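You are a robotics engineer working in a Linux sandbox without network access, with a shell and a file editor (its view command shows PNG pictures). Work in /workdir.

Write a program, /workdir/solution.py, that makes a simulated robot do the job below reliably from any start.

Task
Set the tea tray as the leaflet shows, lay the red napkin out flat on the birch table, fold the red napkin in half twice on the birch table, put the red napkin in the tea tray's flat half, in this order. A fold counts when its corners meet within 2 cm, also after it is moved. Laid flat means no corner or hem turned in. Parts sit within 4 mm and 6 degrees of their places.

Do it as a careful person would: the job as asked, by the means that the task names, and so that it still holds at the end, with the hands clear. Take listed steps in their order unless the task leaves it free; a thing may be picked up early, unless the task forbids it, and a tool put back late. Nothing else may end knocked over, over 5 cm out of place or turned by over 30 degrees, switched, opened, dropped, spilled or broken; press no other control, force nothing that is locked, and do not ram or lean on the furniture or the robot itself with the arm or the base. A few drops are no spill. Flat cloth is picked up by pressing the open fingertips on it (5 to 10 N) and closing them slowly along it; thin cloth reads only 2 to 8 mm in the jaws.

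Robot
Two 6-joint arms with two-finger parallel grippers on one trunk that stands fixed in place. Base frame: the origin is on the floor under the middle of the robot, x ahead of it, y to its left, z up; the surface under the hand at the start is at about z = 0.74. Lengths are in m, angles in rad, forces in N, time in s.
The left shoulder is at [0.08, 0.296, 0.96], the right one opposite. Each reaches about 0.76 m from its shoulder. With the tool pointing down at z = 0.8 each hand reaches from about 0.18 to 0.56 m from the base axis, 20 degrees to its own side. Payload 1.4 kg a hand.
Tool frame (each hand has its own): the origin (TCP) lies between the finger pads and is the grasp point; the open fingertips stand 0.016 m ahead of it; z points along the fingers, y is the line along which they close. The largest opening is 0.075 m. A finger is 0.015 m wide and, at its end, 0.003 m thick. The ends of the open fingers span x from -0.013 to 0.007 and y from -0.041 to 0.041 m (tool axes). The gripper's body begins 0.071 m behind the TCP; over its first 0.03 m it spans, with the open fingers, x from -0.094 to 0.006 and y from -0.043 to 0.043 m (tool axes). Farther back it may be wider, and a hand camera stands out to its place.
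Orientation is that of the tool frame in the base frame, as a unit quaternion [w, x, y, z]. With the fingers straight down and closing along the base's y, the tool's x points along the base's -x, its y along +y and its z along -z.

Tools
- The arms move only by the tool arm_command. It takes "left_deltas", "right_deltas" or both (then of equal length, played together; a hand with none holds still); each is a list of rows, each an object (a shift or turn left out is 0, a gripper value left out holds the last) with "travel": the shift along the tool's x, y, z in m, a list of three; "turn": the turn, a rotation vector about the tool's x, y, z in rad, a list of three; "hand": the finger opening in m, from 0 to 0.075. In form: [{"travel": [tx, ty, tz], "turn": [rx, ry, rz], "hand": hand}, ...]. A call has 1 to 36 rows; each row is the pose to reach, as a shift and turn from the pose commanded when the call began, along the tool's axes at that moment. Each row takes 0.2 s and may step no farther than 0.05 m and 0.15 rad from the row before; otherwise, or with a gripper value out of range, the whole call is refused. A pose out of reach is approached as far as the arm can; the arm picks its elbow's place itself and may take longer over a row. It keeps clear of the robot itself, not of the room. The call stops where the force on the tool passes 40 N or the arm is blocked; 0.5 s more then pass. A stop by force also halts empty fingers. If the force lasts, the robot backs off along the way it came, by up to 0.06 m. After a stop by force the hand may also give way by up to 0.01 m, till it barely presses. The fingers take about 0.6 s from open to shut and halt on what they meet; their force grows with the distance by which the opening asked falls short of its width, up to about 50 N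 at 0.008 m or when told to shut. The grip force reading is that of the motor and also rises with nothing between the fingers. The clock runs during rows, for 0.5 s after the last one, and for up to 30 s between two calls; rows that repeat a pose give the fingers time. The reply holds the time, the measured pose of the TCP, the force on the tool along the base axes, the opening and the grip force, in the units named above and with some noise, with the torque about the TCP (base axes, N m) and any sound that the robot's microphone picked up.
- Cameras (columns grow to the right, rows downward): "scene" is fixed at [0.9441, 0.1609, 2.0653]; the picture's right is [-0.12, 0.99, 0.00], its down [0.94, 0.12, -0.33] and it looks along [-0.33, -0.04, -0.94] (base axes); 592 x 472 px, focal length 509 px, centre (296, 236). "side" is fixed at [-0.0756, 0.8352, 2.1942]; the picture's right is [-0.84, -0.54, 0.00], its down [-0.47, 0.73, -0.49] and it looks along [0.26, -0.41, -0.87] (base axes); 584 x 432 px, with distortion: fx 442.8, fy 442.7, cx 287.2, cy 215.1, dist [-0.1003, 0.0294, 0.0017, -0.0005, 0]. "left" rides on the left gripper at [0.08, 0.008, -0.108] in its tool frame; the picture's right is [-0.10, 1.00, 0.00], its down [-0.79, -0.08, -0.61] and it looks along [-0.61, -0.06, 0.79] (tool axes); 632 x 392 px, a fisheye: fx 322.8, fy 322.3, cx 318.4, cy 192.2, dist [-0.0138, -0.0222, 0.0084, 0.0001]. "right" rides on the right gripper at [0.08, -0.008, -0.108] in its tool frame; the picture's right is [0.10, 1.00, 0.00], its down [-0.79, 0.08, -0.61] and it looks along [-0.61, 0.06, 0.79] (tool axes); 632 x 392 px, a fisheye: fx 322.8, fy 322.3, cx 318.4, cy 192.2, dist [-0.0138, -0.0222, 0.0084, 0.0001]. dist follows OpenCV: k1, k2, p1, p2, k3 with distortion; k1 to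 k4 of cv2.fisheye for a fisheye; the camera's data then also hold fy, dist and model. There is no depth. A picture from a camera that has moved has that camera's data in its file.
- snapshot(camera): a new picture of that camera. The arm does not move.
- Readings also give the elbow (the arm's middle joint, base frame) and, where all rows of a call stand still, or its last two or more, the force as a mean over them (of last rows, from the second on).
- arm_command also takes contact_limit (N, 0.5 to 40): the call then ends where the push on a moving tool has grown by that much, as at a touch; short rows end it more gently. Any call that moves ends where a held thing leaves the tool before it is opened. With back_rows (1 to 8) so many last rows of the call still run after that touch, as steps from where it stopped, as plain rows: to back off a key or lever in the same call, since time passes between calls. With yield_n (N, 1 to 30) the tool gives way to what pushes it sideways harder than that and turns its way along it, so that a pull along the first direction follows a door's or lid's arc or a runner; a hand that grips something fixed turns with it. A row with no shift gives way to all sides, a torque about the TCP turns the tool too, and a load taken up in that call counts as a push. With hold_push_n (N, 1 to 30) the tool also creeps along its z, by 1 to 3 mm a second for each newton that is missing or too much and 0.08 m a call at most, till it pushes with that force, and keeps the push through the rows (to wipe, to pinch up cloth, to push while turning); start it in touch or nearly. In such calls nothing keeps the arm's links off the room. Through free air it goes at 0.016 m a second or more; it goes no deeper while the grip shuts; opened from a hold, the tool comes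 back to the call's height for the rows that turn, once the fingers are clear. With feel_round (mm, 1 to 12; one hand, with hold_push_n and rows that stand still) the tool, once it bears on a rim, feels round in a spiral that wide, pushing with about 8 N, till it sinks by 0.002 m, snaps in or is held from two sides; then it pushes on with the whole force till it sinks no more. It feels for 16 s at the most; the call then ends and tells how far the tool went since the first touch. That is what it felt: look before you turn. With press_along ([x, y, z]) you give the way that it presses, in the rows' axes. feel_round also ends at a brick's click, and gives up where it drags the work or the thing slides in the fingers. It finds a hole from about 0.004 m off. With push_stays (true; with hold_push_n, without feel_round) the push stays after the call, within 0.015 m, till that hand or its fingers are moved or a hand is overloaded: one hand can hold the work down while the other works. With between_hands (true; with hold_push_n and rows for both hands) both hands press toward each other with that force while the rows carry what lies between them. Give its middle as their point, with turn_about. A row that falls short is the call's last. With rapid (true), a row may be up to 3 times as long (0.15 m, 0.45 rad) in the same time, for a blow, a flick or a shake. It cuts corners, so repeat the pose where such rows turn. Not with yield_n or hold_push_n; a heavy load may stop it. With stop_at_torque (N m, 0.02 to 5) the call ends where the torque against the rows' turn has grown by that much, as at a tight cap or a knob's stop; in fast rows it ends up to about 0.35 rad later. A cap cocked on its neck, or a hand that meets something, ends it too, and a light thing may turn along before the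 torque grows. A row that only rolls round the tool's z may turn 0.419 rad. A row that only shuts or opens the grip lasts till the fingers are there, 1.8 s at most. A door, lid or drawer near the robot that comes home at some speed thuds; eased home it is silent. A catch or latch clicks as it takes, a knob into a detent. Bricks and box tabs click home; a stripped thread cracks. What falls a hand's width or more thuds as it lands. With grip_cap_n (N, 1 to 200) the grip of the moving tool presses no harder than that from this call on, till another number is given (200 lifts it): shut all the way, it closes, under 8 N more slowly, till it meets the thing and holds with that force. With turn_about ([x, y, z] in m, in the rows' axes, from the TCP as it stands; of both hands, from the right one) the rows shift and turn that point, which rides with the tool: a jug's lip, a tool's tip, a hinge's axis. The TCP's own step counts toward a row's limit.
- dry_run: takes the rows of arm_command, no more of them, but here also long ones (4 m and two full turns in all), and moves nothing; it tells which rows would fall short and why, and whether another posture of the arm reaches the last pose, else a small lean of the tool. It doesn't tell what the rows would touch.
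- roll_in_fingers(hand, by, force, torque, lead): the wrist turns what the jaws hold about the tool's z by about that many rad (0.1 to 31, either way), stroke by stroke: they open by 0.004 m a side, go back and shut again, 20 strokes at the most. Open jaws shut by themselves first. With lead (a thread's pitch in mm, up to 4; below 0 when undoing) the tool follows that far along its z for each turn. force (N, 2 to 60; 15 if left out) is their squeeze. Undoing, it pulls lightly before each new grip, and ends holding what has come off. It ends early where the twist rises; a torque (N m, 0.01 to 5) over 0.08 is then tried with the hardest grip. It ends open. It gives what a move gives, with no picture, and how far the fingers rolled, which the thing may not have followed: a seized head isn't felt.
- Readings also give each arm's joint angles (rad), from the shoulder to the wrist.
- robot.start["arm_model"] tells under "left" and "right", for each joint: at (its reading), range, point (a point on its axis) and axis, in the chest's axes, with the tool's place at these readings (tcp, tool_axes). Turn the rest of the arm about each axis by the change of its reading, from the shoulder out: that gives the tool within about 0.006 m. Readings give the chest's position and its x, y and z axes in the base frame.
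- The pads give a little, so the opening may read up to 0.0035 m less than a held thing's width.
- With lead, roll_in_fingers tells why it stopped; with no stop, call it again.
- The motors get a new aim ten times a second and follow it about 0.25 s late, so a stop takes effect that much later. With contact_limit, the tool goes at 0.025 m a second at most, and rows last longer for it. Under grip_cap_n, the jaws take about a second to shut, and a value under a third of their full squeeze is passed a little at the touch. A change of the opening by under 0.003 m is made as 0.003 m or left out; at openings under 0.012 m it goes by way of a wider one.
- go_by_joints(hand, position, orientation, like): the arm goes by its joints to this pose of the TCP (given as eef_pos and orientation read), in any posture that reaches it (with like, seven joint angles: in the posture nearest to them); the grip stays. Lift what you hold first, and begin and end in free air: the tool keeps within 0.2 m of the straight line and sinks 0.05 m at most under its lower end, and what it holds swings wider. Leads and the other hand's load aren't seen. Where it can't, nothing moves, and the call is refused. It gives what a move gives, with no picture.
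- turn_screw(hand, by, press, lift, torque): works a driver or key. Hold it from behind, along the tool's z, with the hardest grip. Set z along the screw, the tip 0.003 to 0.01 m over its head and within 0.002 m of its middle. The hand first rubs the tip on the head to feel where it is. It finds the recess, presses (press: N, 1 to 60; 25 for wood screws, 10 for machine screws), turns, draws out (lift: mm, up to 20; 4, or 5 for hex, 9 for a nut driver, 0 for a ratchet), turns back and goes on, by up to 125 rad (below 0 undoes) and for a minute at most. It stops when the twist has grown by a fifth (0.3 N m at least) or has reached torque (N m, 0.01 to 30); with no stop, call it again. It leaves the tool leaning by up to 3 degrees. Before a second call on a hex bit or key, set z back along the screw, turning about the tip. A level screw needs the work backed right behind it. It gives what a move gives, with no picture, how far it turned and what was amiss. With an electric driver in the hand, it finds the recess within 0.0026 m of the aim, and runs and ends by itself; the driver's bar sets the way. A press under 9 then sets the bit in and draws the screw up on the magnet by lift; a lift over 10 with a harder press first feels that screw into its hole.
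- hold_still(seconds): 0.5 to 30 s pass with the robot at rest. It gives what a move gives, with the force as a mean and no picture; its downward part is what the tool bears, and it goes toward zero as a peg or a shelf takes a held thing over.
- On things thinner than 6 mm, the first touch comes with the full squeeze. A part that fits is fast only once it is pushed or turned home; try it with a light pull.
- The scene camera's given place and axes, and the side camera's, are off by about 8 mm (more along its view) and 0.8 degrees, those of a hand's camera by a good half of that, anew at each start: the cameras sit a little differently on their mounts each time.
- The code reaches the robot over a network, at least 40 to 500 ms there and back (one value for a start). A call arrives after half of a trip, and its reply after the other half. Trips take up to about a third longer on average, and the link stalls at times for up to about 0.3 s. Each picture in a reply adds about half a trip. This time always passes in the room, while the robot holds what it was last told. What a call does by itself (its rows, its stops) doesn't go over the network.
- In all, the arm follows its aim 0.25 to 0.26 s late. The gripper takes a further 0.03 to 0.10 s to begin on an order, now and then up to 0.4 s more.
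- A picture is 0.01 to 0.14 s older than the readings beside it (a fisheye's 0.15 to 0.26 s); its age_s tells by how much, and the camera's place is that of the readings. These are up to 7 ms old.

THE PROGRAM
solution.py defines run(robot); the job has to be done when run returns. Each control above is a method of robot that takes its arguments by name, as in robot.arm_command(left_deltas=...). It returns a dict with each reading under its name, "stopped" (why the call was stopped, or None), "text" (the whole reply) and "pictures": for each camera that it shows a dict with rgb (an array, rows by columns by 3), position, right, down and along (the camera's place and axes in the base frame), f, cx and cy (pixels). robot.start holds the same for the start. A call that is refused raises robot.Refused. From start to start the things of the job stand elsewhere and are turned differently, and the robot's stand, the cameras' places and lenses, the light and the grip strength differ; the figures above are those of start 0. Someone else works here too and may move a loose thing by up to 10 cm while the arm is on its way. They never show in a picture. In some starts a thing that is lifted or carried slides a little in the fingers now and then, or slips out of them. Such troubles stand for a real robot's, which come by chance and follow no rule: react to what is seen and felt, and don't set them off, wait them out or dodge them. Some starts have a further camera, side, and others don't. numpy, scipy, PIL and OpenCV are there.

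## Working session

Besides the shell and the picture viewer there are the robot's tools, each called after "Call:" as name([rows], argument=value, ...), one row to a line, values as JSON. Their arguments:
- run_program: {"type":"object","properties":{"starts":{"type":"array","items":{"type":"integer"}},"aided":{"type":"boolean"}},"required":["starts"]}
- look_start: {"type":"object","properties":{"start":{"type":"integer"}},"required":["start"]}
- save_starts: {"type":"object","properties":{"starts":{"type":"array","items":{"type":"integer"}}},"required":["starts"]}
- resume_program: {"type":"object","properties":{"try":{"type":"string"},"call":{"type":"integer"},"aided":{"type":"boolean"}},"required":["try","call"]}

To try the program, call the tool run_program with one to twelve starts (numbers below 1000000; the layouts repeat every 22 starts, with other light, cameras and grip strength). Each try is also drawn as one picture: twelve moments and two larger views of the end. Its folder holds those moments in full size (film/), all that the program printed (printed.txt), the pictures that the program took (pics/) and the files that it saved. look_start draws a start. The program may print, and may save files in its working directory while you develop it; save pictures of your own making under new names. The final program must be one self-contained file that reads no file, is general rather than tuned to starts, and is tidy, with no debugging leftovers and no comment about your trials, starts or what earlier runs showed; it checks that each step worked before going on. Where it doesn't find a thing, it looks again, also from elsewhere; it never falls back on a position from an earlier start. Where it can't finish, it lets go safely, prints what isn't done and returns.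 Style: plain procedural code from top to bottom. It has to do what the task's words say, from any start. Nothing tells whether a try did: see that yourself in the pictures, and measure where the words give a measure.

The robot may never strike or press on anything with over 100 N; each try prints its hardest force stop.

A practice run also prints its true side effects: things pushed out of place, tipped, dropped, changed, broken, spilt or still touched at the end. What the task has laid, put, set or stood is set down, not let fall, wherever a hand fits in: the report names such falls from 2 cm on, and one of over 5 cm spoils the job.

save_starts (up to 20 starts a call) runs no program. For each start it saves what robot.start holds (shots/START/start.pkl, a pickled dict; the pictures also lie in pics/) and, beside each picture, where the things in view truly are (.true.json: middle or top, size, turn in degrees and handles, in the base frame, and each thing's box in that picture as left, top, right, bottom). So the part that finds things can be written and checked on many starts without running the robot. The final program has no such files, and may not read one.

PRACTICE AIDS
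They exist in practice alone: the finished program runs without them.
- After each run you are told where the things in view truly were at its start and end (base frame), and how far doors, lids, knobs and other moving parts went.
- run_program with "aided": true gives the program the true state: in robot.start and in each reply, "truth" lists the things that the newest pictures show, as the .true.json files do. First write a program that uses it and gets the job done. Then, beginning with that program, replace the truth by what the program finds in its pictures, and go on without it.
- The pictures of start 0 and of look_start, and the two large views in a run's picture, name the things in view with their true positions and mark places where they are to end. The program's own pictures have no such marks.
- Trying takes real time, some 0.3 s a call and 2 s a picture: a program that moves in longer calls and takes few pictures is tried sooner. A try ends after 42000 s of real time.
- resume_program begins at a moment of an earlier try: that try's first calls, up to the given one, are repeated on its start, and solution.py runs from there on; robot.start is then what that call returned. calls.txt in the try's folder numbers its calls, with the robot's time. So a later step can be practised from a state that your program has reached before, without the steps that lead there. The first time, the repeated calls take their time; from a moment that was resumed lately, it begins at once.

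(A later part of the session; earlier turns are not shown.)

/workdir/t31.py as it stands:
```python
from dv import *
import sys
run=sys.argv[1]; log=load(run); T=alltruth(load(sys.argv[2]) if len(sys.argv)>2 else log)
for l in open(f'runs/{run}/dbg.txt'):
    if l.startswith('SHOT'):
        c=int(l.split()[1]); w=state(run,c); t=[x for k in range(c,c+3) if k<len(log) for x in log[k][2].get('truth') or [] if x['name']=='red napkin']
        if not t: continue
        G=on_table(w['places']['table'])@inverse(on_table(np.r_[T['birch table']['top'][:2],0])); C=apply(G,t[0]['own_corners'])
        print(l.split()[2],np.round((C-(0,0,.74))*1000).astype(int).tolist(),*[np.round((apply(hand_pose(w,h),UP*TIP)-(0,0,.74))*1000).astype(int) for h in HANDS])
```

View /workdir/v/a.png

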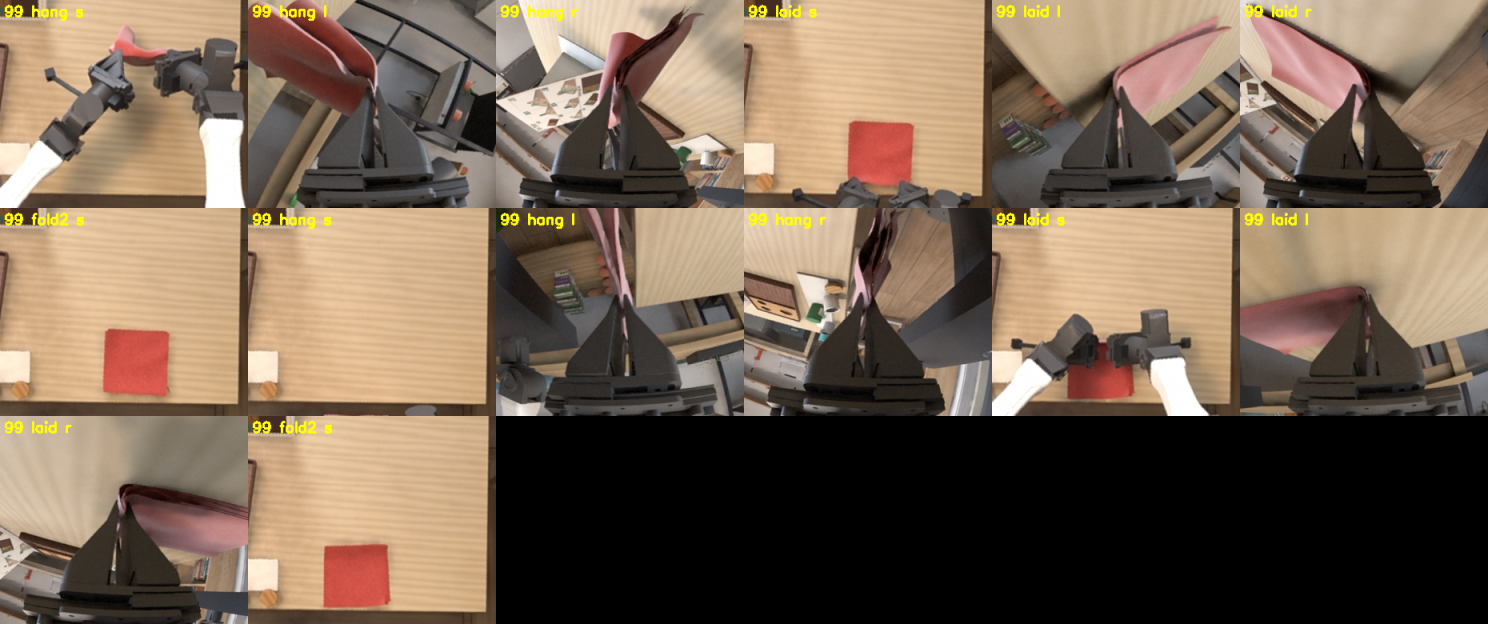

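View /workdir/start0/pics/000_scene.png

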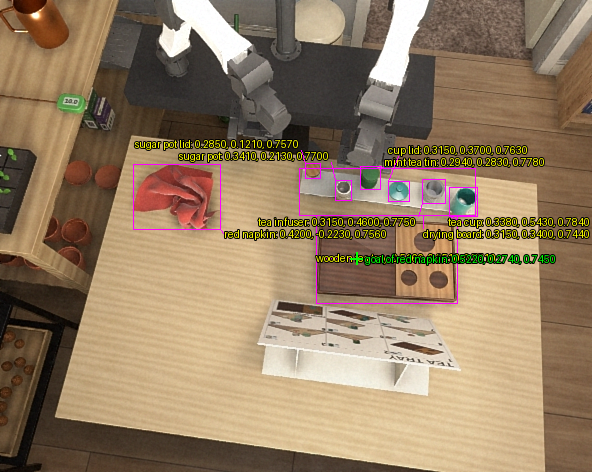

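```bash
cd /workdir && cat exp/c4.py; grep -h "SHOT\|taut\|STYLE\|VAR\|plan" runs/017_start99/dbg.txt | cut -c1-150; python3 t31.py 017_start99; grep -n "def plate_clearance" -A8 src/d_parts.py; grep -n "def clearance" -A14 src/d_parts.py; grep -n "def high_route" -A32 src/d_parts.py;  grep -n "^HAND_POINTS" -A5 src/d_parts.py; grep -n "^def look" -A32 src/d_parts.py
```

```text
def run(robot):
    w=make_world(robot); calibrate(w); checkpoint(w,'cal'); k=start_number()//22
    red,o=see_napkin(w); shot(w,'start'); inw=corner_marks(o)[1]; _,i,j=likely_hems(o)[0]
    sp={'left':o[i]+.03*toward(inw[i]),'right':o[j]+.03*toward(inw[j])}
    lay_hem(w,red,sp,{'left':inw[i],'right':inw[j]},(.035,.04),(.15,.1))
    # a: in from the held hem, b: in from the side hem, closing direction of the left hand beside the hem's normal
    styles=[(.024,.024,-45,.014,0),(.024,.024,-45,.026,0),(.03,.012,0,.014,0),(.012,.03,90,.014,0),(.016,.016,-45,.014,0),(.024,.024,-45,.014,1)]
    for trial in range(3):
        red,o=see_napkin(w); shot(w,'flat'); checkpoint(w,f'flat{trial}')
        c=tcorners(w)[:,:2]; a,b,az,lag,shake=styles[(k+trial//2*3)%6]; print('STYLE',a,b,az,lag,shake)
        along=unit(c[3]-c[2]); fw=np.array([along[1],-along[0]])
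        sp={'left':c[3]+a*fw-b*along,'right':c[2]+a*fw+b*along}
        lay_hem(w,red,sp,{'left':bearing(fw)+az*DEG,'right':bearing(fw)-az*DEG},(.045,.04),(2,1),lag,shake=shake)
    red,o=see_napkin(w); shot(w,'flat'); checkpoint(w,'flat3')
    for i in (1,0,2,3):
        c=tcorners(w)[:,:2]; out=unit(c[i]-c.mean(0))
        stroke(w,'right' if i in (1,2) else 'left',red,c[i]-.03*out,.04*out,force=[3,5][k%2])
        red,o=see_napkin(w); shot(w,'stroked')
    checkpoint(w,'stroked')
SHOT 34 start t 72 open 0.37 top 53 sides [ 97. 131. 253. 127.] diag [220. 178.] z [23.  1.  1.  1.] w 0.0751 0.0751
plan 0.42 {'l': [(-80, 48), (-120, 20)], 'r': [(60, 0), (20, 0)]}
  taut [(207, 207), (221, 222), (235, 235), (249, 248), (263, 261), (277, 268)]
SHOT 61 hang t 126 open 0.12 top 314 sides [268. 218. 287. 178.] diag [370. 308.] z [ 56.  70. 284. 234.] w 0.0024 0.0019
SHOT 71 flat t 150 open 0.94 top 11 sides [301. 296. 297. 309.] diag [446. 403.] z [ 1. 10.  1.  0.] w 0.0751 0.0751
STYLE 0.016 0.016 -45 0.014 0
plan 0.72 {'l': [(-120, 0), (-110, 30)], 'r': [(-20, 0), (-20, 0)]}
  taut [(210, 207), (224, 220), (238, 236), (252, 249), (266, 255), (280, 259)]
SHOT 98 hang t 206 open 0.2 top 318 sides [299. 227. 233. 245.] diag [373. 334.] z [  4.  73. 290. 248.] w 0.0019 0.0016
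SHOT 108 flat t 229 open 0.99 top 10 sides [303. 297. 303. 315.] diag [428. 433.] z [ 1. 10.  1.  2.] w 0.0751 0.0748
STYLE 0.016 0.016 -45 0.014 0
plan 0.71 {'l': [(-110, 0), (-110, 30)], 'r': [(-10, 0), (-20, 0)]}
SHOT 133 flat t 286 open 0.95 top 18 sides [305. 297. 258. 306.] diag [407. 417.] z [ 1. 10.  1. -5.] w 0.0748 0.0748
STYLE 0.024 0.024 -45 0.026 0
plan 0.33 {'l': [(-100, 10), (-110, 30)], 'r': [(-20, 0), (-30, 0)]}
SHOT 157 flat t 339 open 0.81 top 34 sides [309. 300. 159. 309.] diag [369. 385.] z [ 1. 10.  1. -6.] w 0.0748 0.0751
SHOT 172 stroked t 366 open 0.9 top 28 sides [311. 304. 227. 312.] diag [401. 412.] z [ 1. 10.  1.  1.] w 0.0748 0.0745
SHOT 190 stroked t 398 open 0.94 top 21 sides [311. 305. 263. 309.] diag [428. 410.] z [ 1. 10.  1.  1.] w 0.0745 0.0745
SHOT 204 stroked t 421 open 0.97 top 13 sides [304. 311. 295. 305.] diag [447. 412.] z [ 1. 10.  1.  1.] w 0.0745 0.0748
SHOT 218 stroked t 449 open 1.0 top 10 sides [305. 308. 309. 313.] diag [446. 427.] z [ 1. 10.  1. -2.] w 0.0748 0.0748
start [[526, -190, 23], [566, -275, 1], [556, -406, 1], [402, -206, 1]] [220 461 243] [ 220 -459  244]
hang [[711, -24, 56], [729, -291, 70], [696, -315, 284], [707, -32, 234]] [695 -47 261] [ 694 -313  293]
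flat [[618, 11, 1], [656, -287, 10], [369, -358, 1], [319, -66, 0]] [218 460 246] [ 222 -461  248]
hang [[729, -21, 4], [798, -304, 73], [745, -261, 290], [705, -35, 248]] [699 -14 271] [ 745 -269  288]
flat [[632, 42, 1], [710, -251, 10], [425, -332, 1], [329, -45, 2]] [219 458 249] [ 224 -462  244]
flat [[603, 31, 1], [697, -259, 10], [408, -326, 1], [320, -84, -5]] [216 462 245] [ 220 -460  245]
flat [[576, -6, 1], [679, -298, 10], [379, -319, 1], [315, -173, -6]] [217 459 240] [ 220 -461  242]
stroked [[617, -27, 1], [716, -321, 10], [418, -374, 1], [337, -162, 1]] [217 459 240] [ 224 -460  242]
stroked [[645, -1, 1], [729, -300, 10], [433, -373, 1], [360, -120, 1]] [220 463 249] [ 224 -460  243]
stroked [[647, -22, 1], [712, -319, 10], [413, -403, 1], [355, -114, 1]] [220 463 249] [ 221 -463  245]
stroked [[621, -12, 1], [700, -306, 10], [407, -403, 1], [322, -106, -2]] [219 458 246] [ 220 -462  245]
341:def plate_clearance(points):
342-    x, _, z = np.moveaxis(points, -1, 0)
343-    return np.max([x - PLATE[0], PLATE[1] - z, z - PLATE[2]], 0).min(-1) - 0.005
344-
345-
346-def facing(frame, azimuth):
347-    """A round part's pose, turned about its own axis so that its x axis points toward `azimuth`."""
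348-    side = unit(np.cross(frame[:3, 2], (np.cos(azimuth), np.sin(azimuth), 0)))
349-    return pose(frame[:3, 3], np.c_[np.cross(side, frame[:3, 2]), side, frame[:3, 2]])
328:def clearance(w, points, but=()):
329-    """How far a set of points, or each of many sets, keeps from the table and from what stands on it."""
330-    tray, board = (apply(inverse(on_table(w["places"][name])), points) for name in ("tray", "board"))
331-    gaps = [tray[..., 2],
332-            np.maximum(np.max(np.abs(board[..., :2]) - BOARD, -1), board[..., 2] - BOARD_TOP),
333-            np.maximum(np.max(np.abs(tray[..., :2]) - TRAY, -1), tray[..., 2] - TRAY_RIM)]
334-    for name, frame in w["parts"].items():
335-        if name not in but:
336-            x, y, z = np.moveaxis(apply(inverse(frame), points), -1, 0)
337-            gaps.append(np.maximum(np.hypot(x, y) - widest(name)[0], z - height(name)))
338-    return np.min(gaps, (0, -1))
339-
340-
341-def plate_clearance(points):
342-    x, _, z = np.moveaxis(points, -1, 0)
425:def high_route(w, hand, target, level=TRAVEL_Z):
426-    """Poses that lead up over all that stands on the table, across by the joints, and down to a pose."""
427-    arm, corners = w["arms"][hand], [shifted(end, UP * max(0, level - end[2, 3])) for end in (aim(w, hand), target)]
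428-    for index, corner in enumerate(corners):
429-        drawn_back = [corner @ pose((0, 0, -back)) for back in np.arange(0, 0.1, 0.01)]
430-        corners[index] = max(drawn_back, key=lambda end: min(0.05, joint_room(w, hand, end)))
431-    first, last = (np.clip(solve_joints(arm, as_read(w, hand, end)), *(arm["range"] + (0.08, -0.08)).T) for end in corners)
432-    across = [best_correction(w, hand, q) @ forward(arm, q)[0] for q in np.linspace(first, last, 7)]
433-    return [shifted(step, UP * max(0, level - 0.02 - step[2, 3])) for step in across] + [target]
434-
435-
436-def travel(w, hand, target, **options):
437-    """Go to a pose by the high route, and come to rest. True if the hand has got there."""
438-    done = any(move(w, hand, *high_route(w, hand, target), **options) for _ in range(3))
439-    come_to_rest(w)
440-    return done
441-
442-
443-def holds(w, hand):
444-    return abs(opening(w, hand) + 0.001 - 2 * PARTS[w["held"][hand][0]]["grip"][0]) < 0.005
445-
446-
447-def let_go(w, hand):
448-    """Open the fingers and draw the hand up from the part that it held."""
449-    name, _ = w["held"].pop(hand)
450-    set_grip(w, hand, wide_for(name))
451-    move(w, hand, shifted(aim(w, hand), UP * rise_for(name)), speed=0.08)
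452-    come_to_rest(w)
453-
454-
455-def pick(w, hand, name):
456-    """Take a loose part and lift it a little. True if it is in the hand."""
457-    def above(gap):
323:HAND_POINTS = np.vstack([box_corners((0.102,), (-0.023, 0.023), (-0.104, -0.132)), (0.05, 0, -0.12),
324-                         box_corners((-0.094, 0.008), (-0.05, 0.05), (-0.062, -0.1)),
325-                         box_corners((0,), (-0.035, 0.035), (0, -0.03))])
326-
327-
328-def clearance(w, points, but=()):
217:def look(w, hand):
218-    """A picture of a hand's camera; the furniture in it corrects the hand's pose and the tray's place."""
219-    remember(w)  #DBG
220-    view = take(w, hand)
221-    starts = [np.eye(4), inverse(view["pose"]) @ w["local"][hand] @ view["pose"]]
222-    x, found = max((fit_room(w, view, start) for start in starts), key=lambda result: agreement(result[1])[1])
223-    if found[0][0].sum() > 80 and agreement(found[:1])[0] < 0.4:
224-        place, share = search_tray(view, w["places"]["tray"])
225-        print("  tray moved?", place, w["places"]["tray"], share)  #DBG
226-        if share > 0.5:
227-            move_tray(w, place)
228-            x, found = fit_room(w, view, starts[0])
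229-    print("  look", len(w["robot"].log) - 1, np.round([agreement([one]) for one in found], 2).ravel(), np.round(x * 1000, 1))  #DBG
230-    if agreement(found)[0] > 0.35:
231-        w["local"][hand] = view["pose"] @ small_motion(x[:6]) @ inverse(view["pose"])
232-        move_tray(w, w["places"]["tray"] + x[6:9])
233-        w["parts"].update({name: shifted(w["parts"][name], np.r_[x[9:], 0]) for name in w["set"][-1:]})
234-    return dict(view, pose=w["local"][hand] @ view["pose"])
235-
236-
237-def search_tray(view, around):
238-    """Look for a tray that has been moved; also tells how well the place found fits."""
239-    place = search_furniture(view, "tray", around, ((0.11, 0.005), (0.11, 0.005), (20 * DEG, 2 * DEG)), 4.0)
240-    place = search_furniture(view, "tray", place, ((0.006, 0.0015), (0.006, 0.0015), (2 * DEG, 0.5 * DEG)), 1.5)
241-    return fit_furniture(view, "tray", place)
242-
243-
244-def near_poses(frame, shifts):
245-    frames = np.tile(frame, (len(shifts), 1, 1))
246-    frames[:, :3, 3] += shifts
247-    return frames
248-
249-
```

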